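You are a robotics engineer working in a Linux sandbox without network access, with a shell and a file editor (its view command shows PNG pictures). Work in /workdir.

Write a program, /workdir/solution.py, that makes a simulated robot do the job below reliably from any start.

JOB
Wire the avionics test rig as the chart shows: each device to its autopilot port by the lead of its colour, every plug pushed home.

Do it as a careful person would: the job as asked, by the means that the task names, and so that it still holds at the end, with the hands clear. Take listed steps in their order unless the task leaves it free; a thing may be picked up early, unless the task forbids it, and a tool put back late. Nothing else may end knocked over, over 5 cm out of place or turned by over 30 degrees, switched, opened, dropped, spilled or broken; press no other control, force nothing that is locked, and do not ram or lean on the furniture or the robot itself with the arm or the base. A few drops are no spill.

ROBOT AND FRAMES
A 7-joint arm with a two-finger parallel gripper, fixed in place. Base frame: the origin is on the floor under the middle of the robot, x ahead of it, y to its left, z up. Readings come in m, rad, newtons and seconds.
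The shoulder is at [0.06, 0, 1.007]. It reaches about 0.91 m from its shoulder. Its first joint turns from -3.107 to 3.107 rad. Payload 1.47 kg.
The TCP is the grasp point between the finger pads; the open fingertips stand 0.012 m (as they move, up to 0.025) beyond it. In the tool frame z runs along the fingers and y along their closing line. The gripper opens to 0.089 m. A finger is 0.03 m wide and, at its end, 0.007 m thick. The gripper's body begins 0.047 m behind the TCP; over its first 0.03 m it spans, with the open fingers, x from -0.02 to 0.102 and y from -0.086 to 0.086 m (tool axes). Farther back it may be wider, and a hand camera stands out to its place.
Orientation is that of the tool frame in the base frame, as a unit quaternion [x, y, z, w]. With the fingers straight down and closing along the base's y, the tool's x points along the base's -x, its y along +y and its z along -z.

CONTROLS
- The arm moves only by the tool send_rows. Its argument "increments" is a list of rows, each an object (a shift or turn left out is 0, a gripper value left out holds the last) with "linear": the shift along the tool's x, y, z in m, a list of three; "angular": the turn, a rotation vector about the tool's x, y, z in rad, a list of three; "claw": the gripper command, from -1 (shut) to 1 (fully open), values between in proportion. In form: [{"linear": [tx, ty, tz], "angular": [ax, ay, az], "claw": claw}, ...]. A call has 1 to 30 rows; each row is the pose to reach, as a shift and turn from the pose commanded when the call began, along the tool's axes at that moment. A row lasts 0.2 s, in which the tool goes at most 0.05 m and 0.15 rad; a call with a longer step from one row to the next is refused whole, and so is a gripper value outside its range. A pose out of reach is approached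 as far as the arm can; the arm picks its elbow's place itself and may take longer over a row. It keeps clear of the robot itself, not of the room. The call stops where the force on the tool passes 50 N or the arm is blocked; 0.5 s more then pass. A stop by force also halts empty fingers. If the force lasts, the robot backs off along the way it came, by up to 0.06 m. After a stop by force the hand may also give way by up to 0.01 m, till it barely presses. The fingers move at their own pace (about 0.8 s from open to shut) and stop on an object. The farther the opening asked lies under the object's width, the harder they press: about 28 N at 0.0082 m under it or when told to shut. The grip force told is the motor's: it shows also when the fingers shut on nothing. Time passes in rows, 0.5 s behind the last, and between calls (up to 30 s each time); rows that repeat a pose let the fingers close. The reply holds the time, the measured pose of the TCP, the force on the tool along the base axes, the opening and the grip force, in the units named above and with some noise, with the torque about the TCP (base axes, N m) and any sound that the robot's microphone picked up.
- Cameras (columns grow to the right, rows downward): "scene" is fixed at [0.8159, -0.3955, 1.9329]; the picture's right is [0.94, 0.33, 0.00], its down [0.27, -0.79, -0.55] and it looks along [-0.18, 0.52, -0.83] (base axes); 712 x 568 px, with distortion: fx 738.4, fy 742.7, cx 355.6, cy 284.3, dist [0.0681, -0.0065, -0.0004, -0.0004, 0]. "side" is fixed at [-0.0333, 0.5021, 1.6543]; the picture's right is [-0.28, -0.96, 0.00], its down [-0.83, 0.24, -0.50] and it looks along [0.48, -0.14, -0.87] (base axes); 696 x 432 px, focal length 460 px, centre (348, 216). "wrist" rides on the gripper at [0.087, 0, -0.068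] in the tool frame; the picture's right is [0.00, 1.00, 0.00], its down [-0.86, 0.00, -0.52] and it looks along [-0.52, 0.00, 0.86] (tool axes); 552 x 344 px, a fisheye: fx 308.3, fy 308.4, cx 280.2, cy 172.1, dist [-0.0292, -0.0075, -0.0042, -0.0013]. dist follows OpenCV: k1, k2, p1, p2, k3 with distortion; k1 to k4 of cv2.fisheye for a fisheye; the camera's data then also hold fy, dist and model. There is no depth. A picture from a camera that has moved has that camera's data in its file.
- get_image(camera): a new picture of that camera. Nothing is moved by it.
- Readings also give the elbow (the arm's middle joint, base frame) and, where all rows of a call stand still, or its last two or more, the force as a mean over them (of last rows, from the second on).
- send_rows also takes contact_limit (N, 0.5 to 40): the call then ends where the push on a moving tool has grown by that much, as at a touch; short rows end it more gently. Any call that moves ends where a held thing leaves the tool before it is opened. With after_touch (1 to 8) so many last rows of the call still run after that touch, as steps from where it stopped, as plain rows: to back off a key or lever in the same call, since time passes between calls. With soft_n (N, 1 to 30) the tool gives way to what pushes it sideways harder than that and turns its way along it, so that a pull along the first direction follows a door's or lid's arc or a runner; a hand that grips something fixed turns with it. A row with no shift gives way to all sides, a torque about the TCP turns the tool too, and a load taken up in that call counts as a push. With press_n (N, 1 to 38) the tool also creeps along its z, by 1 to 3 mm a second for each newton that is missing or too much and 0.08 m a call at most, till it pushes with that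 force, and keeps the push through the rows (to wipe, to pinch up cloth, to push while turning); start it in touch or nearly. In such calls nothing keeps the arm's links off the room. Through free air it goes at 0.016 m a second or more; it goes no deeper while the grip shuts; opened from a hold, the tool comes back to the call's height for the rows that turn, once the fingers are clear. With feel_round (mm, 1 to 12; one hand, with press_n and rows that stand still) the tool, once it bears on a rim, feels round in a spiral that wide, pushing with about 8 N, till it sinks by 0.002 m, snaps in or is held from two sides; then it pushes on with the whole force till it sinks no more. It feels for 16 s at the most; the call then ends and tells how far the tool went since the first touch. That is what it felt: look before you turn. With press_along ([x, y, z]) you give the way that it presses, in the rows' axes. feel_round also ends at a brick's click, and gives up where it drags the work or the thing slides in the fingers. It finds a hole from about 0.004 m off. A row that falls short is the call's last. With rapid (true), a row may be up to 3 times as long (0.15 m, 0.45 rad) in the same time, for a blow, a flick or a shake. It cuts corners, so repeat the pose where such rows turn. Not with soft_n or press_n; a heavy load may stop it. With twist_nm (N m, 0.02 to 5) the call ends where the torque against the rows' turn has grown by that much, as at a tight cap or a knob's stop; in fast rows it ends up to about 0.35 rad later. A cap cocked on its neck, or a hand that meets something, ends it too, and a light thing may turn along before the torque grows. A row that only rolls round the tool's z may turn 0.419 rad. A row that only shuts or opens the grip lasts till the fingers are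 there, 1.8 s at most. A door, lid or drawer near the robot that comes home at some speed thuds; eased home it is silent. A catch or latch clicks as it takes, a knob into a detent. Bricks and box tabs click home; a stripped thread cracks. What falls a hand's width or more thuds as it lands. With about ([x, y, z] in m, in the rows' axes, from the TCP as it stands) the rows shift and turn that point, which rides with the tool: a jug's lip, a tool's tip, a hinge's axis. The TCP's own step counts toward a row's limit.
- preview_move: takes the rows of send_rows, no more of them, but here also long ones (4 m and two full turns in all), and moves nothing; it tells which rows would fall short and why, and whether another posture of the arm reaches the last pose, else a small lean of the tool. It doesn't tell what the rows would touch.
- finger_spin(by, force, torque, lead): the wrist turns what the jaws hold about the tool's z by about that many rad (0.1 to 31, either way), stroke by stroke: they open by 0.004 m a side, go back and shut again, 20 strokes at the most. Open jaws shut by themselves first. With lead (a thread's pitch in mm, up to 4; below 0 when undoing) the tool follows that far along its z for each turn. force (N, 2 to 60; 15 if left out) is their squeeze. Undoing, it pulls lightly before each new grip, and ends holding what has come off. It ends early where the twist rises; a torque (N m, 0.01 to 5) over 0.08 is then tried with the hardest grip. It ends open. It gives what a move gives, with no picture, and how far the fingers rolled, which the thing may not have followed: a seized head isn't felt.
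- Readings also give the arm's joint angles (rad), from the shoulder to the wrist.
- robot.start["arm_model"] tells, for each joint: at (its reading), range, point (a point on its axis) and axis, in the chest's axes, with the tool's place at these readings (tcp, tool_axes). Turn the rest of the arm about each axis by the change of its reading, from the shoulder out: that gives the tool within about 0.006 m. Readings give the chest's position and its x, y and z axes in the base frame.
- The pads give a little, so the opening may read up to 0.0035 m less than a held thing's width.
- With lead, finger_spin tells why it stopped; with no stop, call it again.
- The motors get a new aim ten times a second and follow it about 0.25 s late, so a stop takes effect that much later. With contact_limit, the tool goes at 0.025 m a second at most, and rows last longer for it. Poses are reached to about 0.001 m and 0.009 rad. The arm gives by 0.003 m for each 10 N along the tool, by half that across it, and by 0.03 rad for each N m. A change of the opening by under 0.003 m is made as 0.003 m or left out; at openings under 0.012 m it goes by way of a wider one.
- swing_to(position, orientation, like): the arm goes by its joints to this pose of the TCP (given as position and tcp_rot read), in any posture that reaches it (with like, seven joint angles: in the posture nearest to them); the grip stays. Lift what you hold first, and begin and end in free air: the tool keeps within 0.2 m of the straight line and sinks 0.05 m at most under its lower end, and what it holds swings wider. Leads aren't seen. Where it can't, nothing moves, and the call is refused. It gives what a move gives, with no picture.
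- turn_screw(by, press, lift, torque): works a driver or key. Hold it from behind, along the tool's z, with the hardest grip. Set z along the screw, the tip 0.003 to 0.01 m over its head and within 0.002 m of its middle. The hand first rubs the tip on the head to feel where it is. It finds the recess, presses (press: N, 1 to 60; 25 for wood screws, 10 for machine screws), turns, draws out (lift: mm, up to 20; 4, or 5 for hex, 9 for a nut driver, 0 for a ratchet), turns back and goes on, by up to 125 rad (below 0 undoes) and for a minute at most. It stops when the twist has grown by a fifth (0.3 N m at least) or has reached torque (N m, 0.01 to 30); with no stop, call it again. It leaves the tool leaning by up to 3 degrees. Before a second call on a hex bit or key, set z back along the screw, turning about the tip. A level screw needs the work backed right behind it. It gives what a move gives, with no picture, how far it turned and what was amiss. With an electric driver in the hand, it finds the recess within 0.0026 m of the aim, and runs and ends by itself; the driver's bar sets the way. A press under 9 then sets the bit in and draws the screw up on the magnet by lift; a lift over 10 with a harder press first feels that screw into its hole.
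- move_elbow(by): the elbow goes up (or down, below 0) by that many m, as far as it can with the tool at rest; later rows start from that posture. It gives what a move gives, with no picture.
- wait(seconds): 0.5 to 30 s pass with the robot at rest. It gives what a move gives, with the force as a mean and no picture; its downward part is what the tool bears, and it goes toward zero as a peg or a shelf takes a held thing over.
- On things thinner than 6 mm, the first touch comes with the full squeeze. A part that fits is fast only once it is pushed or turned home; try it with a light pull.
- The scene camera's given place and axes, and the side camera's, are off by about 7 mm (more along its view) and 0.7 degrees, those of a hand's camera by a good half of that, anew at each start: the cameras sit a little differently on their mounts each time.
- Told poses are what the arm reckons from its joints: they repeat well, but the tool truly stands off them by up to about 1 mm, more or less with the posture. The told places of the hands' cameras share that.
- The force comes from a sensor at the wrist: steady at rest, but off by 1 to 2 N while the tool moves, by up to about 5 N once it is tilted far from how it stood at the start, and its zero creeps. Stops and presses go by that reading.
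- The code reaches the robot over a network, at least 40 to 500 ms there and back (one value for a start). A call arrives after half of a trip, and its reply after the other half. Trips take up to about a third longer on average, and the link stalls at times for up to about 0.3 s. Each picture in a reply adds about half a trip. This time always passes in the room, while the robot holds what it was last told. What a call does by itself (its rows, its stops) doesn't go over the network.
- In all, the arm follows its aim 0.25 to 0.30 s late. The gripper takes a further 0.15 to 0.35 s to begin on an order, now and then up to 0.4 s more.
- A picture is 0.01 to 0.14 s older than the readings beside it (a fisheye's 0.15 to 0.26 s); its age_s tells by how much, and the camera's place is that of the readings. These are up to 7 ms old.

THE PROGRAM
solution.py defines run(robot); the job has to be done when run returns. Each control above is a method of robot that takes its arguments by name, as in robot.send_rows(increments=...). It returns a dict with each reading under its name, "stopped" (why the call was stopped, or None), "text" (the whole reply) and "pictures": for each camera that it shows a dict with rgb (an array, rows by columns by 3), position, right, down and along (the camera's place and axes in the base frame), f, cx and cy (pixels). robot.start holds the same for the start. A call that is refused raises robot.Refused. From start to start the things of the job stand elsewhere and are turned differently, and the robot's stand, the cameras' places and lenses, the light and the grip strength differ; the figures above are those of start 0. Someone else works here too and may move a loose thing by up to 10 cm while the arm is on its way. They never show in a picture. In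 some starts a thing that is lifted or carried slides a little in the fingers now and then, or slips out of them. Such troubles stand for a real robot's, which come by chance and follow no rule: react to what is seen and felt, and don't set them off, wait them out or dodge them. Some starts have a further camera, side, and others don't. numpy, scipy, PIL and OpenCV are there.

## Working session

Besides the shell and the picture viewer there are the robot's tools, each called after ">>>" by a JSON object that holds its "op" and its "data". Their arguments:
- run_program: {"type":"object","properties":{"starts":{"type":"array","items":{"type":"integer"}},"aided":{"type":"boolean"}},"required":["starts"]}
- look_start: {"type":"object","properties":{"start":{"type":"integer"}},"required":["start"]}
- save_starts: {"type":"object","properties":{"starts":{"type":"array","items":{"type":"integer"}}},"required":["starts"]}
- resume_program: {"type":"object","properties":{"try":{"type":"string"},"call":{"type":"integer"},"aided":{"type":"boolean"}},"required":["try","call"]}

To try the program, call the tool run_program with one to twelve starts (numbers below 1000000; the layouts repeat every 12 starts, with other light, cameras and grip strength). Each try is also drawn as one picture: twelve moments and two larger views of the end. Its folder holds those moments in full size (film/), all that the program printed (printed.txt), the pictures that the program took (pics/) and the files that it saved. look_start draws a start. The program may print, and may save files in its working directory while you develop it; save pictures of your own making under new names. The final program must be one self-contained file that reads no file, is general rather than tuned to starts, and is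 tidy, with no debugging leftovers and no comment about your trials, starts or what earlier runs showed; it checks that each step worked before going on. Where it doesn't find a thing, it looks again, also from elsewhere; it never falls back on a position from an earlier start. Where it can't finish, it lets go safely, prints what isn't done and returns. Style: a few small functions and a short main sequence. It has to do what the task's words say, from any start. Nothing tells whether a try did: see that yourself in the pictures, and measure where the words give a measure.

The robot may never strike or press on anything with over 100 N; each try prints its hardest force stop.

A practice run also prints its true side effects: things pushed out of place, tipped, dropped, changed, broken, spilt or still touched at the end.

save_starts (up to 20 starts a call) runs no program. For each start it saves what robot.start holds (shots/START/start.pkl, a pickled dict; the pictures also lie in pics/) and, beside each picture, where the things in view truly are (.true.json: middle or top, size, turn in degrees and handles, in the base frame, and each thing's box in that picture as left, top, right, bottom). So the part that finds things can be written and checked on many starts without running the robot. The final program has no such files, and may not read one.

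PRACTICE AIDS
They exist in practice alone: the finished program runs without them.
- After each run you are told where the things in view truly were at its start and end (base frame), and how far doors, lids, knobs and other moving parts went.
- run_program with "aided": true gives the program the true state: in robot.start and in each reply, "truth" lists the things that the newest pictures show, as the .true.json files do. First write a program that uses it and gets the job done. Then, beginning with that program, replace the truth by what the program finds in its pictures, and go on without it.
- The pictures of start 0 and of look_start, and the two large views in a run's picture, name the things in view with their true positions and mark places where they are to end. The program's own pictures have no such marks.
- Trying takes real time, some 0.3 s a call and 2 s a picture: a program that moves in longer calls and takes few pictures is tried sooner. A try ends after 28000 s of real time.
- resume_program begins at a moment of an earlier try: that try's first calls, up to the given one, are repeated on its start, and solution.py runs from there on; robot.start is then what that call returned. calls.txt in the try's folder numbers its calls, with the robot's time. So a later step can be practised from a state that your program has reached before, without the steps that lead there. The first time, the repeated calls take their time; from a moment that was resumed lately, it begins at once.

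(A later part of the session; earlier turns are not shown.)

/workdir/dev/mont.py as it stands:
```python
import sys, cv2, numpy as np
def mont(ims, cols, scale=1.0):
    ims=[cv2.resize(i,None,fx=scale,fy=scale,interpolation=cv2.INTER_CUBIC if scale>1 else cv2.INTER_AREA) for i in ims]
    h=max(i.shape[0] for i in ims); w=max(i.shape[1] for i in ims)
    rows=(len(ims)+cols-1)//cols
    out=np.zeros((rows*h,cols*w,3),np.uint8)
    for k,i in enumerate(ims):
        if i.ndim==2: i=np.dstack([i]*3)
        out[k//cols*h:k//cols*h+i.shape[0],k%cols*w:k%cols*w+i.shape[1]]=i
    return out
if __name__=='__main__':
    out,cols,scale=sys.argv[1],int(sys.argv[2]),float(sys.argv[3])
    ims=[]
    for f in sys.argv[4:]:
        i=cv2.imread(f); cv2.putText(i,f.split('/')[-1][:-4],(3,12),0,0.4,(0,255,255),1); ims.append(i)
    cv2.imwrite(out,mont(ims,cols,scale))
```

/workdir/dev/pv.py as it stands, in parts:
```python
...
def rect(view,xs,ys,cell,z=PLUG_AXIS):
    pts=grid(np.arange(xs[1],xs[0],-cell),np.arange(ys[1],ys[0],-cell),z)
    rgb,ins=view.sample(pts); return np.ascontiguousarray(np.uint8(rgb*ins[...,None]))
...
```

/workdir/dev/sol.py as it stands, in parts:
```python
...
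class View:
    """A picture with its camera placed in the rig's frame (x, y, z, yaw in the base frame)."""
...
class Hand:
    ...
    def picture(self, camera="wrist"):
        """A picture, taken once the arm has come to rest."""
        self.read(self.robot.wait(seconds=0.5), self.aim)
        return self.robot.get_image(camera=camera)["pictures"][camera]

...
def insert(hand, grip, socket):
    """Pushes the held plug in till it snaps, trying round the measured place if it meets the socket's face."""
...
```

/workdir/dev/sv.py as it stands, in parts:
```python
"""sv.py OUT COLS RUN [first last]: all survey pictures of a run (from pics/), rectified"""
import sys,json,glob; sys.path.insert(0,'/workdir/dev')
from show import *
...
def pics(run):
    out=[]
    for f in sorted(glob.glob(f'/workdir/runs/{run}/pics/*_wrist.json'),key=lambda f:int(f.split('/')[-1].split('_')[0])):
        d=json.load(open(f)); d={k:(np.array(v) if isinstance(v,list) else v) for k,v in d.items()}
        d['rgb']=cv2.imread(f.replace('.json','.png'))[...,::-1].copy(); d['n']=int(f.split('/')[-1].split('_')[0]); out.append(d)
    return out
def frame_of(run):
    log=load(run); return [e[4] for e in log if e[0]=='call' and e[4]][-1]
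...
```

```bash
cd /workdir; python dev/brief.py 023_start48 023_start49 023_start50 023_start51 023_start52 023_start53 023_start54 023_start55 023_start56 023_start57 023_start58 023_start59 | cut -c1-900
```

```text
=== 023_start48 [0.5988 0.4061 0.7288 0.7840] [0.0021 0.0011 0.0081 -0.0035 0.0029 0.0028] floor 0.5 z 729.3
35 68s ELEVATOR y(-23,18,81°,1.42) c31 E3 w26.0 down y(-72,53,96°,1.38) c3 S0 w16.0 pull-105,365 h2.4,-0.3,-0.0 p-0 [snap x-24]
66 152s COMPASS g(-70,-69,-96°,1.48) c0 S0 w16.0 pull-65,-230 h1.6,-0.6,0.1 p-0 [snap x-23]
84 196s 7 g(-64,70,72°,1.49) c0 S0 w16.0 pull-80,-108 h1.0,-0.7,-0.2 p0 [snap x-23]
102 240s 3 y(-89,10,-84°,1.39) c0 S0 w16.0 pull-80,36 h0.9,-0.7,-0.0 p-0 [snap x-23]
120 277s POWER r(-120,77,-99°,1.47) c0 S0 w16.0 pull-95,-365 h0.3,-0.7,-1.2 p3 [snap x-23] P38
140 339s 6 r(-87,-4,81°,1.48) c0 S0 w16.0 pull-80,-72 h1.2,-0.4,-0.2 p0 [snap x-23]
158 378s AILERON o(-147,-67,78°,1.41) c0 S0 w16.0 pull-45,330 h2.1,-0.2,-2.0 p16 h1.9,-0.5,-2.0 p14 h2.4,-0.4,-2.2 p14 h1.9,-0.5,-2.5 p14 h2.1,-0.5,-2.4 p13 !insert:not go into AILERON w16.0@192 down
201 482s 5 w(-145,16,-84°,1.50) c27 E-6 w26.0 down w(-171,15,-87°,1.49) c0 S0 w16.0 pull-175,-36 h1.4,-0.7,0.1 p0 [snap x-23]
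231 552s MOTOR w(-162,253,93°,1.48) c18 S0 w16.0 pull-80,165 h1.6,-0.0,-0.1 p0 [snap x-23]
249 594s RUDDER p(-188,-43,87°,1.46) c0 S0 w16.0 pull-185,280 h1.8,-0.5,-0.1 p0 [snap x-24]
268 650s 2 p(-187,-68,-102°,1.46) c0 S0 w16.0 pull-80,72 h1.3,-1.0,0.0 p-0 [snap x-23]
286 695s AILERON o(-51,340,24°,1.40) c2 S-6 w16.0 pull-55,330 h1.6,-0.8,0.0 p0 [snap x-28]
304 732s 1 o(-126,25,-87°,1.39) c3 S0 w16.0 pull-80,108 h-0.7,-0.8,0.0 p0 [snap x-21]
322 771s RADIO b(-192,72,-93°,1.48) c0 S0 w16.0 pull-165,-165 h0.4,-0.7,-0.1 p0 [snap x-23]
341 823s 4 b(-191,116,102°,1.47) c0 S0 w16.0 pull-80,0 h1.7,-0.2,-0.1 p0 [snap x-24]
=== 023_start49 [0.5975 0.3362 0.7293 0.7861] [-0.0033 0.0006 0.0028 0.0026 0.0054 -0.0016] floor -0.1 z 729.2
35 70s COMPASS g(-53,-8,-96°,1.46) c0 S0 w16.1 pull-95,-350 h0.4,-0.6,0.1 p-0 [snap x-20] P38
55 128s 7 g(-59,33,93°,1.47) c2 S-6 w16.1 pull-80,-108 h0.7,0.1,0.1 p0 [snap x-24] P38
74 170s AILERON o(-54,-74,96°,1.45) c4 S0 w16.1 pull-95,330 h1.5,-0.2,0.1 p-0 [snap x-23]
93 224s 1 o(-104,25,-81°,1.44) c33 S18 w16.1 down o(-72,5,-84°,1.40) c2 S0 w16.1 pull-80,108 h1.0,-0.1,2.5 p-10 [snap x-26]
124 287s POWER r(-86,60,-90°,1.47) c0 S0 w16.1 pull-75,-305 h0.0,-0.2,0.1 p-0 [snap x-24] P38
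144 342s 6 r(-94,1,78°,1.47) c0 S0 w16.1 pull-80,-72 h1.3,0.2,-0.1 p0 [snap x-23]
162 378s ELEVATOR y(-111,-43,84°,1.41) c0 S0 w16.1 pull-115,275 h1.5,0.3,-0.0 p0 [snap x-23]
181 429s 3 y(-141,-29,-96°,1.38) c0 S0 w16.1 pull-80,36 h1.2,-0.7,0.2 p-0 [snap x-23]
199 466s 5 w(-154,40,-90°,1.49) c0 S0 w16.1 pull-155,-36 h0.9,-0.5,0.1 p-0 [snap x-22]
217 508s MOTOR w(-168,253,96°,1.50) c0 S0 w16.1 pull-80,165 h0.8,0.0,0.1 p-0 [snap x-22]
235 548s RADIO b(-191,54,-90°,1.45) c0 S0 w16.1 pull-185,-225 h-0.0,-0.5,0.0 p-0 [snap x-22]
254 602s 4 b(-187,119,102°,1.46) c0 S0 w16.1 pull-80,0 h0.9,-0.2,0.2 p-0 [snap x-22]
272 642s RUDDER p(-208,-44,93°,1.47) c0 S0 w16.1 pull-205,280 h1.3,-0.2,0.1 p-0 [snap x-24]
291 698s 2 p(-194,-62,-102°,1.46) c0 S0 w16.1 pull-80,72 h1.5,-0.3,0.3 p-0 [snap x-23]
=== 023_start50 [0.7085 -0.0346 0.7290 -0.0004] [-0.0013 -0.0041 -0.0026 -0.0053 -0.0036 -0.0068] floor 0.4 z 729.4
47 98s ELEVATOR y(-38,-26,93°,1.42) c26 E0 w26.0 down y(-56,-28,93°,1.39) c0 S0 w16.0 pull-75,335 h-0.7,0.6,-0.0 p0 [snap x-21]
84 194s COMPASS g(-63,47,-87°,1.46) c2 S0 w16.0 pull-175,-230 h-0.8,0.3,-0.0 p-0 [snap x-21]
109 267s 7 g(-131,91,99°,1.48) c6 S0 w16.0 pull-80,-108 !carry:green lead is caught w16.0@117 down
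132 322s 7 g(-66,-93,51°,1.15) c35 E-9 w27.6 down g(-64,-105,51°,1.29) c7 S-6 w13.2 down g(-56,-125,63°,1.32) c30 S0 w13.2 down !pick_up:plug is hemmed in w21.2@170
183 427s 7 g(-57,-125,63°,1.31) c32 S-6 w13.2 down g(-65,-128,60°,1.29) c46 E0 w26.0 down g(-66,-130,57°,1.28) c50 E-3 !take:at the green plug w30.4@214
227 520s MOTOR w(-71,137,84°,1.12) c125 S25 !pick_up:plug is hemmed in w88.8@230
239 543s MOTOR w(-71,137,84°,1.09) c132 S-6 !pick_up:plug is hemmed in w88.8@242
254 572s RADIO b(-160,37,-93°,1.46) c0 S0 w16.0 pull-175,-165 h-0.5,0.3,0.3 p-0 [snap x-19] P38
277 635s 7 g(-64,-127,63°,1.29) c62 S18 w13.2 down g(-130,-104,27°,1.23) c63 S0 w13.2 down g(-122,-98,30°,1.27) c62 E3 w26.0 down !pick_up:plug is hemmed in w34.0@315
328 742s RUDDER p(-200,-70,90°,1.49) c27 E-6 w26.0 down p(-193,-104,84°,1.48) c0 S0 w16.0 pull-175,340 h-1.2,0.4,-0.1 p0 [snap x-20]
365 849s AILERON o(-155,-69,93°,1.40) c0 S0 w16.4 pull-135,360 h-1.3,0.3,-0.1 p0 [snap x-20]
384 911s 4 b(-165,138,105°,1.48) c6 S0 w16.0 pull-80,0 h-1.6,0.5,-0.2 p0 [snap x-20]
408 968s 1 o(-119,7,-105°,0.90) c79 S25 !pick_up:plug is hemmed in w88.8@411
417 988s 1 o(-119,7,-105°,0.92) c83 S25 w14.4 down o(-119,5,-105°,0.93) c107 S-6 w13.6 down o(-115,24,-102°,0.98) c78 S-13 STOP(stopped in row 1: the hel) w13.6 down !pick_up:plug is hemmed in w21.6@458
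468 1095s 1 o(-113,33,-114°,1.06) c48 S0 w13.2 down o(-114,33,-114°,1.13) c50 S-6 w12.8 down o(-118,37,-117°,1.08) c64 S0 w13.2
515 1195s POWER r(-199,-67,-141°,1.46) c1 S0 w16.0 pull-205,-335 h-2.1,0.2,-0.0 p0 [snap x-18] P38
535 1259s 1 o(-136,0,-120°,1.20) c77 S18 w16.0 down !inspect:not where it was w50.0@553
566 1326s MOTOR w(-71,143,78°,1.17) c131 S-6 w16.0 pull-65,255 h3.2,0.9,-0.1 p0 [snap x-30]
590 1383s 5 w(-73,-97,-60°,1.52) c13 S0 w16.0 pull-80,-36 h0.3,0.3,0.1 p0 [snap x-22]
614 1436s 7 g(-103,-78,-3°,1.28) c77 S12 !take:right in the fingers w18.8@621
634 1477s 7 g(-104,-71,21°,1.26) c100 S25 w16.0 down g(-46,-87,24°,1.19) c81 S-6 w13.2 down g(-57,-96,21°,1.22) c81 E-6 !take:at the green plug w36.0@666
676 1564s 1 o(-157,18,-114°,1.41) c58 E0 w26.0 down o(-194,41,-123°,1.40) c62 S0 w16.0 pull-80,108 h-0.2,0.0,0.1 p-0 [snap x-22]
706 1638s 7 g(-59,-93,15°,1.31) c90 E-12 w26.0 down g(-58,-99,12°,1.30) c90 S0 !take:right in the fingers w20.4@725
732 1694s 7 g(-56,-92,27°,1.17) c97 S-6 !take:right in the fingers w20.4@739
746 1724s 7 g(-54,-89,36°,1.17) c107 S-13 w13.6 down g(-59,-102,36°,1.25) c106 E6 !take:at the green plug w36.4@765
772 1779s 3 y(-47,28,-39°,1.37) c0 S0 w16.0 pull-80,36 h0.2,-0.0,0.2 p-0 [snap x-23]
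790 1817s 2 p(-137,-77,-114°,1.50) c7 S0 w16.0 pull-80,72 !carry:purple lead is caught w16.0@798 down [pop x-140]
817 1878s 7 g(-59,-99,36°,1.11) c171 S25 !take:at the green plug w26.0@823
830 1904s 7 g(-61,-95,42°,1.15) c235 S25 w16.4 down g(-105,-133,39°,1.31) c129 S0 w16.0 pull-80,-108 h3.5,0.6,5.8 p1 [snap x-24]
861 1974s 2 p(-127,-52,-78°,1.48) c40 E9 w26.4 down p(-98,-48,-69°,1.46) c10 S-6 w16.0 pull-80,72 h1.2,0.1,0.2 p-0 [snap x-28]
891 2046s 6 r(-44,37,81°,1.15) c112 S-13 !pick_up:plug is hemmed in w88.8@894
900 2062s 6 r(-44,37,81°,1.15) c114 S-13 !pick_up:plug is hemmed in w88.8@903
909 2079s 6 r(-44,37,81°,1.15) c116 S-13 !take:at the red plug w25.6@915
922 2104s 6 r(-44,38,81°,1.14) c171 E9 !take:at the red plug w36.4@928
935 2131s 6 r(-44,39,78°,1.10) c168 E12 !take:at the red plug w35.6@941
948 2158s 6 r(-44,39,75°,1.07) c142 S-13 !take:at the red plug w25.6@954
961 2184s 6 r(-44,39,78°,1.05) c191 E15 !take:at the red plug w35.6@967
974 2211s 6 r(-45,40,81°,1.12) c228 E6 !take:at the red plug w35.6@980
987 2239s 6 r(-48,44,78°,1.18) c255 E15 !take:at the red plug w36.0@993
1000 2268s 6 r(-48,43,72°,1.27) c250 S-13 !take:at the red plug w25.6@1006
=== 023_start51 [0.5596 -0.0353 0.7276 0.0003] [0.0030 0.0025 0.0012 -0.0022 0.0018 -0.0014] floor 1.3 z 728.9
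47 84s COMPASS g(-30,-57,-93°,1.44) c25 E0 w25.9 down g(-51,-19,-99°,1.44) c0 S0 w16.0 pull-75,-290 h0.7,-0.4,-0.0 p0 [snap x-22]
84 168s 7 g(-44,67,90°,1.44) c0 S0 w16.0 pull-80,-108 h0.4,-0.2,0.1 p-0 [snap x-22]
108 216s ELEVATOR y(-80,-68,93°,1.38) c2 S0 w16.0 pull-45,275 !carry:out of the fingers w0.0@116
129 252s POWER r(-86,17,-96°,1.41) c0 S0 w16.0 pull-45,-305 h0.4,-0.4,-0.2 p-0 [snap x-23]
154 313s AILERON o(-146,-44,90°,1.38) c2 S0 w16.0 pull-55,330 h1.1,-0.2,-0.1 p0 [snap x-23]
179 377s 6 r(-69,0,96°,1.42) c0 S0 w16.3 pull-80,-72 h-0.0,-0.5,2.3 p-9 [snap x-25]
203 424s 1 o(-106,24,-84°,1.34) c0 S0 w16.0 pull-80,108 h0.2,-0.6,-0.3 p0 [snap x-22]
227 471s ELEVATOR y(-62,-64,87°,1.26) c43 S25 w16.3 down y(-78,-37,93°,1.38) c2 S-6 w16.0 pull-85,275 h2.4,-0.3,2.1 p6 [snap x-26]
259 544s 3 y(-97,-28,-78°,1.38) c0 S0 w16.0 pull-80,36 h0.4,-0.2,0.0 p0 [snap x-23]
277 579s 5 w(-153,52,-93°,1.48) c0 S0 w16.0 pull-155,-36 h0.5,-0.5,0.2 p0 [snap x-22]
295 619s MOTOR w(-160,253,93°,1.49) c0 S0 w16.0 pull-80,165 h2.1,0.2,0.1 p0 [snap x-24]
313 656s RUDDER p(-202,-51,93°,1.46) c0 S0 w16.0 pull-195,280 h0.5,-0.3,-0.4 p0 [snap x-22]
332 711s 2 p(-189,-65,-99°,1.43) c0 S0 w16.0 pull-80,72 h-0.3,-0.8,0.1 p-0 [snap x-22]
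350 750s RADIO b(-213,19,-93°,1.41) c0 S0 w16.0 pull-185,-225 h-0.2,-0.6,-0.0 p0 [snap x-22]
369 801s 4 b(-189,115,102°,1.49) c0 S0 w16.0 pull-80,0 h0.4,-0.3,-0.3 p0 [snap x-23]
=== 023_start52 [0.6596 0.0125 0.7287 -0.0022] [0.0013 -0.0028 -0.0030 -0.0053 -0.0025 0.0061] floor 0.4 z 729.1
35 60s ELEVATOR y(-12,-48,87°,1.33) c36 E9 w25.8 down y(-57,-49,93°,1.40) c0 S0 w16.0 pull-55,275 h1.7,-1.1,0.1 p-0 [snap x-23]
66 130s COMPASS g(-23,39,-93°,1.47) c25 E0 w25.8 down g(-57,39,-93°,1.46) c0 S0 w16.0 pull-45,-230 h-1.5,-1.9,-0.1 p-0 [snap x-20]
97 199s 7 g(-62,75,75°,1.47) c0 S0 w16.0 pull-80,-108 h2.2,-1.0,0.2 p-0 [snap x-25]
115 237s POWER r(-109,12,-93°,1.44) c6 S0 w16.0 pull-95,-305 h-1.5,-1.7,-0.1 p0 [snap x-20]
134 284s 3 y(-75,-31,-78°,1.40) c0 S0 w16.0 pull-80,36 h-0.3,-1.7,0.1 p-0 [snap x-21]
152 318s 6 r(-133,-9,78°,1.46) c29 E-9 w25.8 down r(-110,-11,81°,1.46) c0 S0 w16.0 pull-80,-72 h0.7,-1.2,-0.7 p-3 [snap x-25]
182 376s 5 w(-141,49,-84°,1.53) c0 S0 w16.0 pull-145,-36 h-0.5,-1.6,-0.0 p-0 [snap x-21]
200 414s MOTOR w(-160,254,93°,1.53) c0 S0 w16.0 pull-80,165 h0.8,-1.4,0.1 p0 [snap x-23]
218 449s AILERON o(-153,-47,90°,1.40) c0 S0 w16.0 pull-85,330 h1.0,-1.1,-0.0 p-0 [snap x-23]
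237 501s 1 o(-153,34,-93°,1.42) c0 S0 w16.0 pull-80,108 h-1.8,-1.5,-0.1 p0 [snap x-20]
255 538s RADIO b(-189,4,-87°,1.45) c0 S0 w16.0 pull-165,-225 h-2.8,-1.5,-1.5 p1 [snap x-19]
274 586s 4 b(-188,118,102°,1.50) c0 S0 w16.0 pull-80,0 h1.7,-0.8,0.1 p-0 [snap x-23]
292 623s RUDDER p(-205,-57,90°,1.48) c0 S0 w16.0 pull-185,280 h0.2,-1.5,-1.7 p2 [snap x-21]
311 675s 2 p(-189,-64,-99°,1.46) c0 S0 w16.0 pull-80,72 h-1.5,-1.8,-0.1 p0 [snap x-20]
=== 023_start53 [0.5587 0.0664 0.7301 -0.0005] [-0.0013 0.0019 -0.0024 -0.0015 0.0027 -0.0011] floor -0.3 z 729.8
35 71s COMPASS g(-46,25,-93°,1.46) c0 S0 w16.0 pull-75,-350 h-0.2,1.0,0.2 p-0 [snap x-22]
54 128s 7 g(-56,23,102°,1.52) c0 S0 w16.0 pull-80,-108 h-2.2,1.3,0.1 p-0 [snap x-19]
72 169s ELEVATOR y(-71,-53,87°,1.42) c0 S0 w16.0 pull-55,275 h-1.5,1.4,-0.0 p-0 [snap x-20]
91 220s POWER r(-81,56,-87°,1.48) c0 S0 w16.0 pull-45,-365 h-0.7,1.1,-0.2 p0 [snap x-21]
110 277s 6 r(-67,-3,84°,1.48) c3 S0 w16.0 pull-80,-72 h-1.0,1.1,0.0 p-0 [snap x-20]
128 316s 3 y(-98,-30,-81°,1.42) c0 S0 w16.0 pull-80,36 h0.2,0.9,-0.3 p1 [snap x-22]
146 354s AILERON o(-143,-62,75°,1.42) c0 S0 w16.0 pull-45,330 h-0.9,1.2,-0.1 p-0 [snap x-21]
165 409s 1 o(-130,18,-96°,1.44) c35 S25 w16.0 down o(-108,14,-90°,1.39) c1 S0 w16.0 pull-80,108 h0.2,1.0,-0.5 p1 [snap x-22]
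196 473s 5 w(-143,46,-90°,1.52) c0 S0 w16.0 pull-145,-36 h1.2,1.2,0.3 p0 [snap x-22]
214 515s MOTOR w(-159,254,96°,1.52) c0 S0 w16.0 pull-80,165 h-1.7,1.2,-0.1 p-0 [snap x-20]
232 556s RUDDER p(-199,-45,87°,1.46) c0 S0 w16.0 pull-185,280 h-1.7,1.4,0.1 p-0 [snap x-20]
251 612s 2 p(-193,-64,-102°,1.48) c0 S0 w16.0 pull-80,72 h-0.8,1.0,-0.0 p0 [snap x-21]
269 655s RADIO b(-212,44,-90°,1.46) c0 S0 w16.0 pull-175,-225 h0.6,1.0,-0.1 p0 [snap x-22]
288 709s 4 b(-190,115,102°,1.49) c0 S0 w16.0 pull-80,0 h-2.3,1.0,-0.1 p-0 [snap x-19]
=== 023_start54 [0.4420 -0.4923 0.7301 -0.7862] [0.0011 0.0042 0.0035 0.0006 -0.0023 0.0006] floor -0.3 z 729.8
35 70s COMPASS g(-12,67,-96°,1.37) c30 E-12 w26.0 down g(-58,68,-96°,1.48) c0 S0 w16.1 pull-75,-230 h0.1,-0.4,-0.2 p0 [snap x-22]
66 144s ELEVATOR y(-28,-74,87°,1.42) c30 E0 w26.0 down y(-57,-76,90°,1.39) c0 S0 w16.1 pull-55,365 h1.0,-0.1,-1.6 p2 [snap x-23]
97 224s 7 g(-77,78,84°,1.48) c37 E12 w26.0 down g(-120,64,93°,1.47) c6 S0 w16.1 pull-80,-108 h2.3,0.1,0.0 p-0 [snap x-23]
127 294s 3 y(-51,5,-81°,1.41) c0 S0 w16.1 pull-80,36 h0.6,-0.0,0.0 p-0 [snap x-22]
145 330s POWER r(-87,-19,-84°,1.47) c0 S0 w16.1 pull-45,-365 h0.4,-0.2,-0.3 p0 [snap x-22]
164 382s 6 r(-77,-3,87°,1.44) c0 S0 w16.1 pull-80,-72 h1.3,0.0,0.9 p-7 [snap x-25]
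182 420s 5 w(-152,28,-90°,1.51) c0 S0 w16.1 pull-155,-36 h1.5,-0.1,0.1 p-0 [snap x-23]
200 461s MOTOR w(-167,254,96°,1.48) c0 S0 w16.1 pull-80,165 h2.1,0.2,-0.2 p1 [snap x-23]
218 498s AILERON o(-155,-44,90°,1.37) c1 S0 w16.1 pull-95,330 h1.6,-0.1,-0.2 p0 [snap x-23]
237 553s 1 o(-155,34,-93°,1.40) c0 S0 w16.1 pull-80,108 h0.9,-0.5,0.1 p-0 [snap x-23]
255 592s RADIO b(-193,60,-87°,1.45) c0 S0 w16.1 pull-185,-225 h2.0,-0.5,-0.0 p0 [snap x-22]
274 646s 4 b(-192,118,105°,1.48) c0 S0 w16.1 pull-80,0 h2.0,-0.1,-0.0 p-0 [snap x-23]
292 686s RUDDER p(-200,-55,93°,1.47) c0 S0 w16.1 pull-195,280 h-0.4,0.2,-2.3 p3 [snap x-20]
311 742s 2 p(-187,-64,-99°,1.48) c0 S0 w16.1 pull-80,72 h1.3,-0.2,-0.1 p0 [snap x-23]
=== 023_start55 [0.5264 0.4068 0.7288 0.7838] [-0.0008 0.0026 -0.0011 -0.0017 0.0022 0.0071] floor 0.5 z 729.3
47 89s ELEVATOR y(-23,-50,99°,1.42) c31 E3 w26.0 down y(-58,-111,96°,1.40) c0 S0 w16.1 pull-105,365 h-0.8,0.9,0.1 p0 [snap x-21]
84 185s POWER r(-24,75,-102°,1.45) c45 E-3 w26.0 down r(-64,89,-102°,1.46) c0 S0 w16.1 pull-125,-365 h1.0,0.8,-1.1 p2 [snap x-23]
121 286s 6 r(-76,3,84°,1.46) c28 E-6 w26.0 down r(-62,-43,78°,1.48) c0 S0 w16.1 pull-80,-72 h-1.6,0.6,-0.1 p-0 [snap x-20]
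157 361s COMPASS g(-105,3,159°,1.45) c0 S0 w16.1 pull-105,-230 h-0.3,1.2,-0.0 p0 [snap x-21]
182 423s 7 g(-47,38,81°,1.49) c0 S0 w16.1 pull-80,-108 h-0.6,1.0,0.0 p-0 [snap x-21]
206 473s 3 y(-136,-1,-120°,1.38) c29 E9 w26.0 down y(-110,-10,-105°,1.38) c0 S0 w16.1 pull-80,36 h1.2,0.8,0.1 p0 [snap x-23]
242 546s AILERON o(-147,-70,90°,1.39) c0 S0 w16.1 pull-45,330 h-0.5,1.4,-0.1 p0 [snap x-22]
261 602s 1 o(-123,27,-87°,1.35) c26 E3 STOP(stopped in row 1: the for) w26.0 down o(-124,81,-84°,1.39) c0 S0 w16.1 pull-80,108 h2.0,1.2,0.0 p0 [snap x-24]
292 666s 5 w(-147,29,-87°,1.51) c0 S0 w16.1 pull-145,-36 h5.1,0.9,5.0 p3 P38 h-2.5,1.2,0.9 p4 [snap x-16] P38
317 725s MOTOR w(-158,254,93°,1.53) c0 S0 w16.1 pull-80,165 h-0.6,1.3,0.0 p-0 [snap x-22]
335 763s RUDDER p(-194,-52,93°,1.47) c0 S0 w16.1 pull-195,280 h-0.5,1.4,-0.0 p0 [snap x-21]
354 820s 2 p(-187,-66,-99°,1.46) c0 S0 w16.1 pull-80,72 h1.6,0.9,0.1 p-0 [snap x-23]
372 861s RADIO b(-209,54,-93°,1.44) c0 S0 w16.1 pull-205,-225 h1.2,1.1,-0.1 p0 [snap x-23]
391 916s 4 b(-194,114,102°,1.51) c0 S0 w16.1 pull-80,0 h-0.5,1.0,0.1 p-0 [snap x-21]
=== 023_start56 [0.7077 -0.0324 0.7287 0.0042] [-0.0002 0.0009 0.0017 0.0083 -0.0053 0.0088] floor -0.0 z 728.7
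35 60s POWER r(-17,0,-87°,1.47) c26 E-3 w26.0 down r(-56,-0,-87°,1.46) c0 S0 w16.0 pull-95,-305 h-1.4,-0.1,-0.1 p0 [snap x-21]
66 130s ELEVATOR y(-21,-68,99°,1.41) c33 E6 w26.0 down y(-56,-70,102°,1.43) c0 S0 w16.0 pull-85,275 h-2.4,0.2,0.1 p-0 [snap x-20]
97 202s 6 r(-112,-11,84°,1.47) c26 E0 w26.0 down r(-92,-76,63°,1.48) c0 S0 w16.0 pull-80,-72 h-1.9,0.1,-0.1 p-0 [snap x-21]
127 259s COMPASS g(-24,60,-93°,1.45) c25 E0 w26.0 down g(-56,59,-96°,1.46) c0 S0 w16.0 pull-75,-320 h-2.5,-0.0,-0.1 p0 [snap x-21]
158 332s 7 g(-61,42,84°,1.48) c0 S0 w16.0 pull-80,-108 h-1.8,0.0,0.0 p-0 [snap x-20]
176 369s 3 y(-101,-26,-102°,1.39) c0 S0 w16.0 pull-80,36 h-1.3,-0.0,0.0 p-0 [snap x-21]
194 403s AILERON o(-141,-56,84°,1.43) c0 S0 w16.0 pull-45,330 h-1.7,0.4,-0.1 p-0 [snap x-20]
213 456s 1 o(-131,15,-93°,1.43) c35 S25 w16.0 down o(-109,8,-96°,1.39) c0 S0 w16.0 pull-80,108 h0.5,-0.2,0.1 p-0 [snap x-22]
244 511s 5 w(-147,41,-84°,1.52) c0 S0 w16.0 pull-145,-36 h-0.6,-0.2,0.2 p0 [snap x-21]
262 549s MOTOR w(-163,252,96°,1.52) c0 S0 w16.0 pull-80,165 h-1.5,0.7,0.1 p0 [snap x-21]
280 583s RADIO b(-212,49,-90°,1.44) c0 S0 w16.0 pull-175,-225 h-2.5,-0.2,0.1 p-0 [snap x-19]
299 633s 4 b(-188,118,102°,1.49) c0 S0 w16.0 pull-80,0 h-2.1,0.2,0.0 p0 [snap x-20]
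317 669s RUDDER p(-213,-74,93°,1.48) c0 S0 w16.0 pull-185,280 h-1.4,0.5,0.1 p-0 [snap x-21]
336 722s 2 p(-185,-64,-96°,1.46) c0 S0 w16.0 pull-80,72 h-1.1,-0.3,-0.3 p0 [snap x-21]
=== 023_start57 [0.7105 -0.0363 0.7301 -0.0016] [-0.0025 0.0037 -0.0045 -0.0073 -0.0040 -0.0123] floor -0.5 z 729.6
47 85s ELEVATOR y(-44,-35,78°,1.38) c1 S0 w16.0 pull-45,335 h2.5,-0.4,0.1 p0 [snap x-22] P38
73 149s COMPASS g(-66,65,-105°,1.48) c29 E-9 w26.0 down g(-92,104,-105°,1.47) c32 E-6 w26.0 down g(-89,104,-105°,1.48) c46 E-12 w26.0 down !pick_up:plug is hemmed in w34.0@109
122 242s POWER r(-109,59,-90°,1.44) c11 S0 w16.0 pull-165,-305 h1.0,-0.8,-0.1 p-0 [snap x-21] P38
148 310s 6 r(-180,-19,96°,1.49) c91 E-3 !pick_up:plug is hemmed in w88.7@151
163 334s 6 r(-180,-19,96°,1.46) c95 E-3 w26.0 down r(-129,-105,60°,1.46) c3 S0 w16.0 pull-80,-72 h0.9,-0.4,-0.1 p0 [snap x-23]
199 408s RADIO b(-109,-46,-54°,1.47) c0 S0 w16.0 pull-175,-165 h0.2,-0.9,-0.0 p-0 [snap x-23]
223 462s AILERON o(-159,-60,90°,1.40) c11 S0 w16.0 pull-45,330 h0.5,-0.3,-1.0 p2 [snap x-20] P38
246 523s RUDDER p(-182,-34,87°,1.46) c0 S0 w16.0 pull-185,280 h0.5,-0.2,0.0 p-0 [snap x-22]
268 583s 4 b(-223,100,129°,1.45) c0 S0 w16.0 pull-80,0 h2.3,-0.3,0.1 p0 [snap x-24]
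289 629s 1 o(-111,26,-81°,1.40) c12 S0 w16.0 pull-80,108 h1.4,-0.3,-0.1 p0 [snap x-23]
310 670s COMPASS g(-91,103,-102°,1.29) c78 S25 w16.0 down g(-184,75,-120°,1.48) c0 S0 w16.0 pull-125,-290 h1.8,-0.8,0.5 p-1 [snap x-25]
342 754s 7 g(-85,75,99°,1.50) c8 S0 w16.0 pull-80,-108 !carry:green lead is caught w16.0@350 down
359 789s 7 g(-96,7,81°,1.43) c45 S18 w17.3 down g(-159,-5,96°,1.44) c54 S25 !take:at the green plug w24.5@378
385 838s 7 g(-160,-5,96°,1.46) c126 E-15 w26.0 down g(-202,-71,96°,1.47) c2 S-6 w16.0 pull-80,-108 h1.8,-0.3,0.2 p-0 [snap x-29]
415 903s 3 y(-182,-13,-57°,1.32) c0 S0 w13.2 down y(-181,-12,-57°,1.29) c2 S-6 w13.2 down y(-192,10,-51°,1.28) c30 S0 w13.2 down !pick_up:plug is hemmed in w21.3@454
461 977s 2 p(-150,-60,-120°,1.47) c4 S0 w16.0 pull-80,72 h1.9,-0.8,0.1 p0 [snap x-23]
479 1017s 5 w(-145,43,-81°,1.50) c0 S0 w16.0 pull-145,-36 h0.9,-0.4,0.2 p-0 [snap x-22]
497 1056s MOTOR w(-161,255,96°,1.50) c0 S0 w16.0 pull-80,165 h2.7,-0.2,0.2 p0 [snap x-24]
515 1094s 3 y(-194,12,-33°,1.31) c32 S-6 w13.5 down y(-198,26,-33°,1.31) c40 E0 w26.5 down y(-199,27,-33°,1.30) c44 E-3 w26.0 down !pick_up:plug is hemmed in w34.0@552
559 1173s 3 y(-199,27,-30°,1.33) c50 E3 w26.0 down y(-198,27,-30°,1.32) c54 E-6 w26.0 down y(-198,26,-27°,1.31) c57 E6 !take:at the yellow plug w30.5@589
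596 1245s 3 y(-195,25,-27°,1.31) c60 S0 w13.2 down y(-194,25,-27°,1.31) c62 S-6 w13.2 down y(-200,36,-27°,1.31) c71 E-9 w26.0 down !pick_up:plug is hemmed in w34.0@634
641 1320s 3 y(-200,34,-24°,1.31) c77 E9 w26.0 down y(-199,34,-27°,1.30) c81 S12 w13.2 down y(-178,21,-21°,1.29) c84 E-12 w26.7 down !pick_up:plug is hemmed in w34.5@678
685 1400s 3 y(-174,33,-6°,1.30) c90 E12 w26.5 down y(-174,31,-6°,1.29) c90 S0 w13.2 down y(-175,33,-6°,1.29) c92 S-6 w12.7 down !pick_up:plug is hemmed in w20.8@723
730 1475s 3 y(-200,36,-15°,1.29) c102 S-13 w13.2 down y(-202,41,-24°,1.30) c106 E-15 w26.7 down y(-199,38,-21°,1.30) c109 E15 w26.5 down !pick_up:plug is hemmed in w35.2@767
774 1555s 3 y(-199,39,-18°,1.31) c116 S18 w12.7 down y(-177,28,-9°,1.30) c120 S0 w13.2 down y(-179,41,6°,1.28) c122 S-6 w13.2 down !pick_up:plug is hemmed in w20.8@813
820 1630s 3 y(-198,50,3°,1.30) c131 S25 w13.2 down y(-176,45,12°,1.29) c150 S0 w13.2 down y(-168,36,12°,1.27) c152 S-6 w13.2 down !pick_up:plug is hemmed in w21.3@859
866 1707s 3 y(-208,29,-30°,1.30) c163 E0 w26.0 down y(-197,32,-27°,1.30) c167 E-3 w27.2 down y(-197,32,-21°,1.32) c170 E3 w26.0 down !pick_up:plug is hemmed in w34.0@902
909 1788s 3 y(-195,35,-21°,1.31) c177 E-6 w26.0 down y(-195,34,-21°,1.32) c180 S0 w13.2 down y(-195,35,-21°,1.29) c182 S-6 w12.7 down !pick_up:plug is hemmed in w20.8@947
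954 1864s 3 y(-197,43,-18°,1.31) c189 E6 w26.5 down y(-198,41,-18°,1.29) c194 E-9 w26.5 down y(-198,40,-18°,1.31) c197 E9 STOP(stopped in row 1: the hel) STOP(stopped in row 1: the hel) !take:right in the fingers w0.0@986
993 1939s 3 y(-170,23,3°,1.28) c204 S12 w12.7 down y(-146,20,15°,1.29) c207 E-12 w26.5 down y(-136,13,15°,1.30) c210 E12 w26.0 down !pick_up:plug is hemmed in w34.0@1030
1037 2016s 3 y(-138,13,15°,1.32) c210 S0 w13.2 down y(-138,13,12°,1.29) c212 S-6 w13.2 down y(-184,9,-24°,1.27) c222 S-13 w13.2 down !pick_up:plug is hemmed in w21.3@1076
1083 2091s 3 y(-196,19,-27°,1.32) c229 E-15 w26.5 down y(-197,22,-24°,1.32) c232 E15 w26.0 down y(-196,23,-24°,1.32) c236 S18 w12.7 down !pick_up:plug is hemmed in w20.8@1120
1127 2170s 3 y(-173,12,-21°,1.32) c240 S0 w13.2 down y(-171,11,-21°,1.31) c242 S-6 w13.2 down y(-194,20,-21°,1.30) c251 S25 w13.2 down !pick_up:plug is hemmed in w20.8@1166
1173 2244s 3 y(-182,20,-21°,1.32) c270 S0 w13.2 down y(-182,19,-24°,1.29) c272 S-6 w13.2 down y(-199,29,-27°,1.31) c283 E0 w26.5 down !pick_up:plug is hemmed in w35.2@1211
1218 2319s 3 y(-198,28,-27°,1.31) c290 E-3 !take:right in the fingers w34.8@1225
1232 2346s 3 y(-201,30,-27°,1.31) c296 E3 w26.0 down y(-199,30,-30°,1.31) c300 S0 w13.2 down y(-198,31,-33°,1.33) c302 S-6 w13.2 down !pick_up:plug is hemmed in w21.3@1270
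1277 2423s 3 y(-200,42,-24°,1.31) c309 E-6 w26.5 down y(-200,39,-24°,1.32) c312 E6 w26.0 down y(-198,39,-24°,1.31) c317 E-9 !take:at the yellow plug w30.5@1307
1314 2496s 3 y(-200,39,-21°,1.30) c324 E9 w26.0 down y(-200,39,-21°,1.32) c327 S12 w13.2 down y(-179,27,-12°,1.30) c330 E-12 w26.5 down !pick_up:plug is hemmed in w34.5@1351
1358 2574s 3 y(-178,41,3°,1.28) c330 S0 w12.7 down y(-180,41,3°,1.29) c332 S-6 w12.7 down y(-199,39,-6°,1.29) c342 E12 w26.0 down !pick_up:plug is hemmed in w34.0@1396
1403 2650s 3 y(-200,40,-9°,1.29) c348 S-13 w13.2 down y(-204,47,-21°,1.30) c352 E-15 w26.5 down y(-199,46,-15°,1.29) c355 E15 w26.5 down !pick_up:plug is hemmed in w35.2@1440
=== 023_start58 [0.4430 -0.4207 0.7294 -0.7863] [-0.0012 -0.0023 -0.0071 -0.0026 -0.0010 -0.0009] floor 0.2 z 729.6
41 86s POWER r(-20,68,-99°,1.47) c30 E-6 w26.0 down r(-92,96,-129°,1.47) c0 S0 w16.0 pull-135,-305 h2.3,0.4,-0.2 p-0 [snap x-22] P38
73 178s AILERON o(-50,-43,72°,1.41) c1 S0 w16.0 pull-85,330 h0.1,0.6,-0.0 p0 [snap x-19] P38
93 237s 1 o(-85,-3,-90°,1.25) c38 S25 w16.4 down o(-95,4,-96°,1.34) c38 E0 w26.0 down o(-66,41,-114°,1.37) c3 S-6 w16.0 pull-80,108 h2.9,0.4,-0.0 p-0 [snap x-30]
136 330s 6 r(-124,19,102°,1.46) c0 S0 w16.0 pull-80,-72 h0.9,1.0,-0.0 p-0 [snap x-21] P38
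155 374s COMPASS g(-56,-23,-69°,1.48) c1 S0 w16.0 pull-115,-290 h0.6,0.4,-0.2 p0 [snap x-22]
174 428s 7 g(-93,64,75°,1.50) c0 S0 w16.0 pull-80,-108 h-0.5,0.7,0.2 p-1 [snap x-21]
192 471s ELEVATOR y(-135,18,93°,1.38) c0 S0 w16.0 pull-135,275 h1.4,1.0,0.0 p0 [snap x-22] P38
212 527s 3 y(-103,-32,-78°,1.39) c0 S0 w16.0 pull-80,36 h1.3,0.5,-0.0 p0 [snap x-23]
230 566s 5 w(-142,66,-84°,1.52) c0 S0 w16.0 pull-145,-36 h5.6,0.7,4.2 p3 P38 h-9.2,0.7,3.3 p20 !insert:askew in the fingers w16.0@246 down
255 632s RADIO b(-173,58,-87°,1.45) c3 S0 w16.0 pull-165,-165 h1.0,0.4,-0.3 p0 [snap x-23]
274 683s RUDDER p(-185,-17,84°,1.47) c5 S0 w16.4 pull-185,280 !carry:purple lead is caught w16.4@282 down
291 726s RUDDER p(-137,21,84°,1.46) c31 E0 w26.0 down p(-126,23,81°,1.46) c2 S-6 w16.0 pull-125,220 h-0.4,0.5,1.6 p-4 [snap x-29]
322 800s 2 p(-172,-77,-96°,1.47) c0 S0 w16.0 pull-80,72 h2.0,0.3,-0.3 p0 [snap x-24]
340 844s 5 w(-83,-27,-6°,1.28) c42 S25 w16.0 down w(-62,-16,-6°,1.54) c3 S-6 w16.0 pull-65,-36 h1.0,0.6,3.3 p6 P38 h-7.9,0.7,-0.3 p12 [snap x-20]
377 919s 4 b(-154,122,147°,1.42) c6 S0 w17.2 pull-80,0 h2.3,0.8,6.0 p-15 h0.3,0.4,0.1 p-0 h-0.1,1.0,0.2 p-0 [snap x-19] P38
406 988s MOTOR w(-161,248,87°,1.52) c0 S0 w16.0 pull-80,165 h-1.0,0.7,-0.1 p-0 [snap x-22]
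=== 023_start59 [0.6586 -0.0345 0.7297 0.0001] [0.0033 -0.0033 0.0037 0.0005 -0.0077 -0.0019] floor 0.0 z 729.7
35 65s COMPASS g(-27,32,-87°,1.44) c25 E0 w25.8 down g(-59,46,-102°,1.48) c0 S0 w16.0 pull-65,-290 h-1.7,0.2,-0.0 p0 [snap x-17] P38
67 145s 7 g(-53,65,72°,1.47) c0 S0 w16.0 pull-80,-108 h-0.5,0.6,0.0 p-0 [snap x-21]
85 185s ELEVATOR y(-46,-46,93°,1.38) c0 S0 w16.0 pull-45,275 h-1.0,0.3,0.2 p-0 [snap x-21]
104 233s 3 y(-61,-34,-78°,1.39) c27 E6 w25.8 down y(-60,54,-72°,1.39) c0 S0 w16.0 pull-80,36 h0.1,0.0,0.4 p-1 [snap x-22]
134 294s POWER r(-85,4,-84°,1.45) c0 S0 w16.0 pull-45,-365 h-0.3,0.1,-0.1 p0 [snap x-18] P38
154 348s 6 r(-80,-4,93°,1.47) c0 S0 w16.0 pull-80,-72 h-0.9,0.5,-0.2 p-0 [snap x-21]
172 386s AILERON o(-141,-36,90°,1.40) c0 S0 w16.0 pull-45,330 h-1.0,0.3,-0.0 p-0 [snap x-20]
191 439s 1 o(-135,28,-87°,1.42) c35 S25 w16.3 down o(-121,16,-99°,1.36) c10 S0 w16.0 pull-80,108 h-0.3,0.3,0.0 p0 [snap x-22]
222 498s 5 w(-148,55,-93°,1.50) c0 S0 w16.0 pull-145,-36 h0.4,0.3,-0.0 p-0 [snap x-21]
240 538s MOTOR w(-159,254,93°,1.51) c0 S0 w16.0 pull-80,165 h-0.8,0.8,0.1 p0 [snap x-21]
258 574s RADIO b(-185,10,-90°,1.48) c0 S0 w16.0 pull-185,-225 h-0.7,-0.0,0.1 p-0 [snap x-22]
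277 623s 4 b(-186,123,102°,1.48) c0 S0 w16.0 pull-80,0 h-1.6,0.2,-0.0 p0 [snap x-20]
295 662s RUDDER p(-194,-75,87°,1.48) c0 S0 w16.0 pull-185,340 h-2.1,0.5,0.0 p-0 [snap x-20]
314 722s 2 p(-194,-22,-75°,1.45) c0 S0 w16.0 pull-80,72 h0.0,-0.1,0.0 p-0 [snap x-22]
```

```bash
cd /workdir; cat dev/pv.py | head -30; cat > dev/first.py <<'E'
"""first.py OUT COLS IDX RUN...: survey picture number IDX of each run"""
import sys; sys.path.insert(0,'/workdir/dev')
from sv import *
ims=[]
for run in sys.argv[4:]:
    fr,mo=frame_of(run); vs=[View(p,fr,mo) for p in pics(run)]
    vs=[v for v in vs if v.place[2]>0.3 and abs(v.place[1])<0.03 and v.picture['n']>20]
    v=vs[int(sys.argv[3])]
    im=rect(v,(-0.24,0.03),(-0.22,0.26),0.0008); cv2.putText(im,'%s %d'%(run,v.picture['n']),(3,14),0,0.45,(255,0,255),1); ims.append(im)
cols=int(sys.argv[2]); ims=[np.pad(i,((0,2),(0,2),(0,0))) for i in ims]
while len(ims)%cols: ims.append(ims[0]*0)
cv2.imwrite(sys.argv[1],np.vstack([np.hstack(ims[i:i+cols]) for i in range(0,len(ims),cols)])[...,::-1])
E
python dev/first.py tmp/a.png 3 0 023_start48 023_start49 023_start50 023_start51 023_start52 023_start53 023_start54 023_start55 023_start56 023_start57 023_start58 023_start59
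```

```text
"""pv.py OUT RUN:N[:r|h|s] ... : raw (r), hover-rectified (h) or survey-rectified (s) picture at/after call N"""
import sys; sys.path.insert(0,'/workdir/dev')
from show import *
from mont import mont
def pic(log,n):
    for i,e in enumerate(log):
        if e[0]=='call' and e[5]>=n and e[3].get('pictures'):
            p=e[3]['pictures']; return i,e[5],(p.get('wrist') or list(p.values())[0]),e[4]
def rect(view,xs,ys,cell,z=PLUG_AXIS):
    pts=grid(np.arange(xs[1],xs[0],-cell),np.arange(ys[1],ys[0],-cell),z)
    rgb,ins=view.sample(pts); return np.ascontiguousarray(np.uint8(rgb*ins[...,None]))
if __name__=='__main__':
    ims=[]; logs={}
    for a in sys.argv[3:]:
        run,n,*k=a.split(':'); k=k[0] if k else 'r'
        log=logs.setdefault(run,None) or load(run); logs[run]=log
        i,n,p,(fr,mo)=pic(log,int(n)); v=View(p,fr,mo)
        if k=='r': im=p['rgb'].copy()
        elif k=='s': im=rect(v,(-0.26,0.07),(-0.48,0.48),0.001)
        else:
            pl=[e[2][0] for e in log[i:] if e[0]=='out' and e[1]=='inspect'][0]
            im=rect(v,(pl['x']-0.086,pl['x']+0.086),(pl['y']-0.1,pl['y']+0.1),0.0005)
        cv2.putText(im,'%s:%d'%(run[-7:],n),(3,14),0,0.45,(255,0,255),1); ims.append(im)
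    H=max(i.shape[0] for i in ims); W=max(i.shape[1] for i in ims); cols=int(sys.argv[2])
    ims=[np.pad(i,((0,H-i.shape[0]+2),(0,W-i.shape[1]+2),(0,0))) for i in ims]
    while len(ims)%cols: ims.append(ims[0]*0)
    cv2.imwrite(sys.argv[1],np.vstack([np.hstack(ims[i:i+cols]) for i in range(0,len(ims),cols)])[...,::-1])
```

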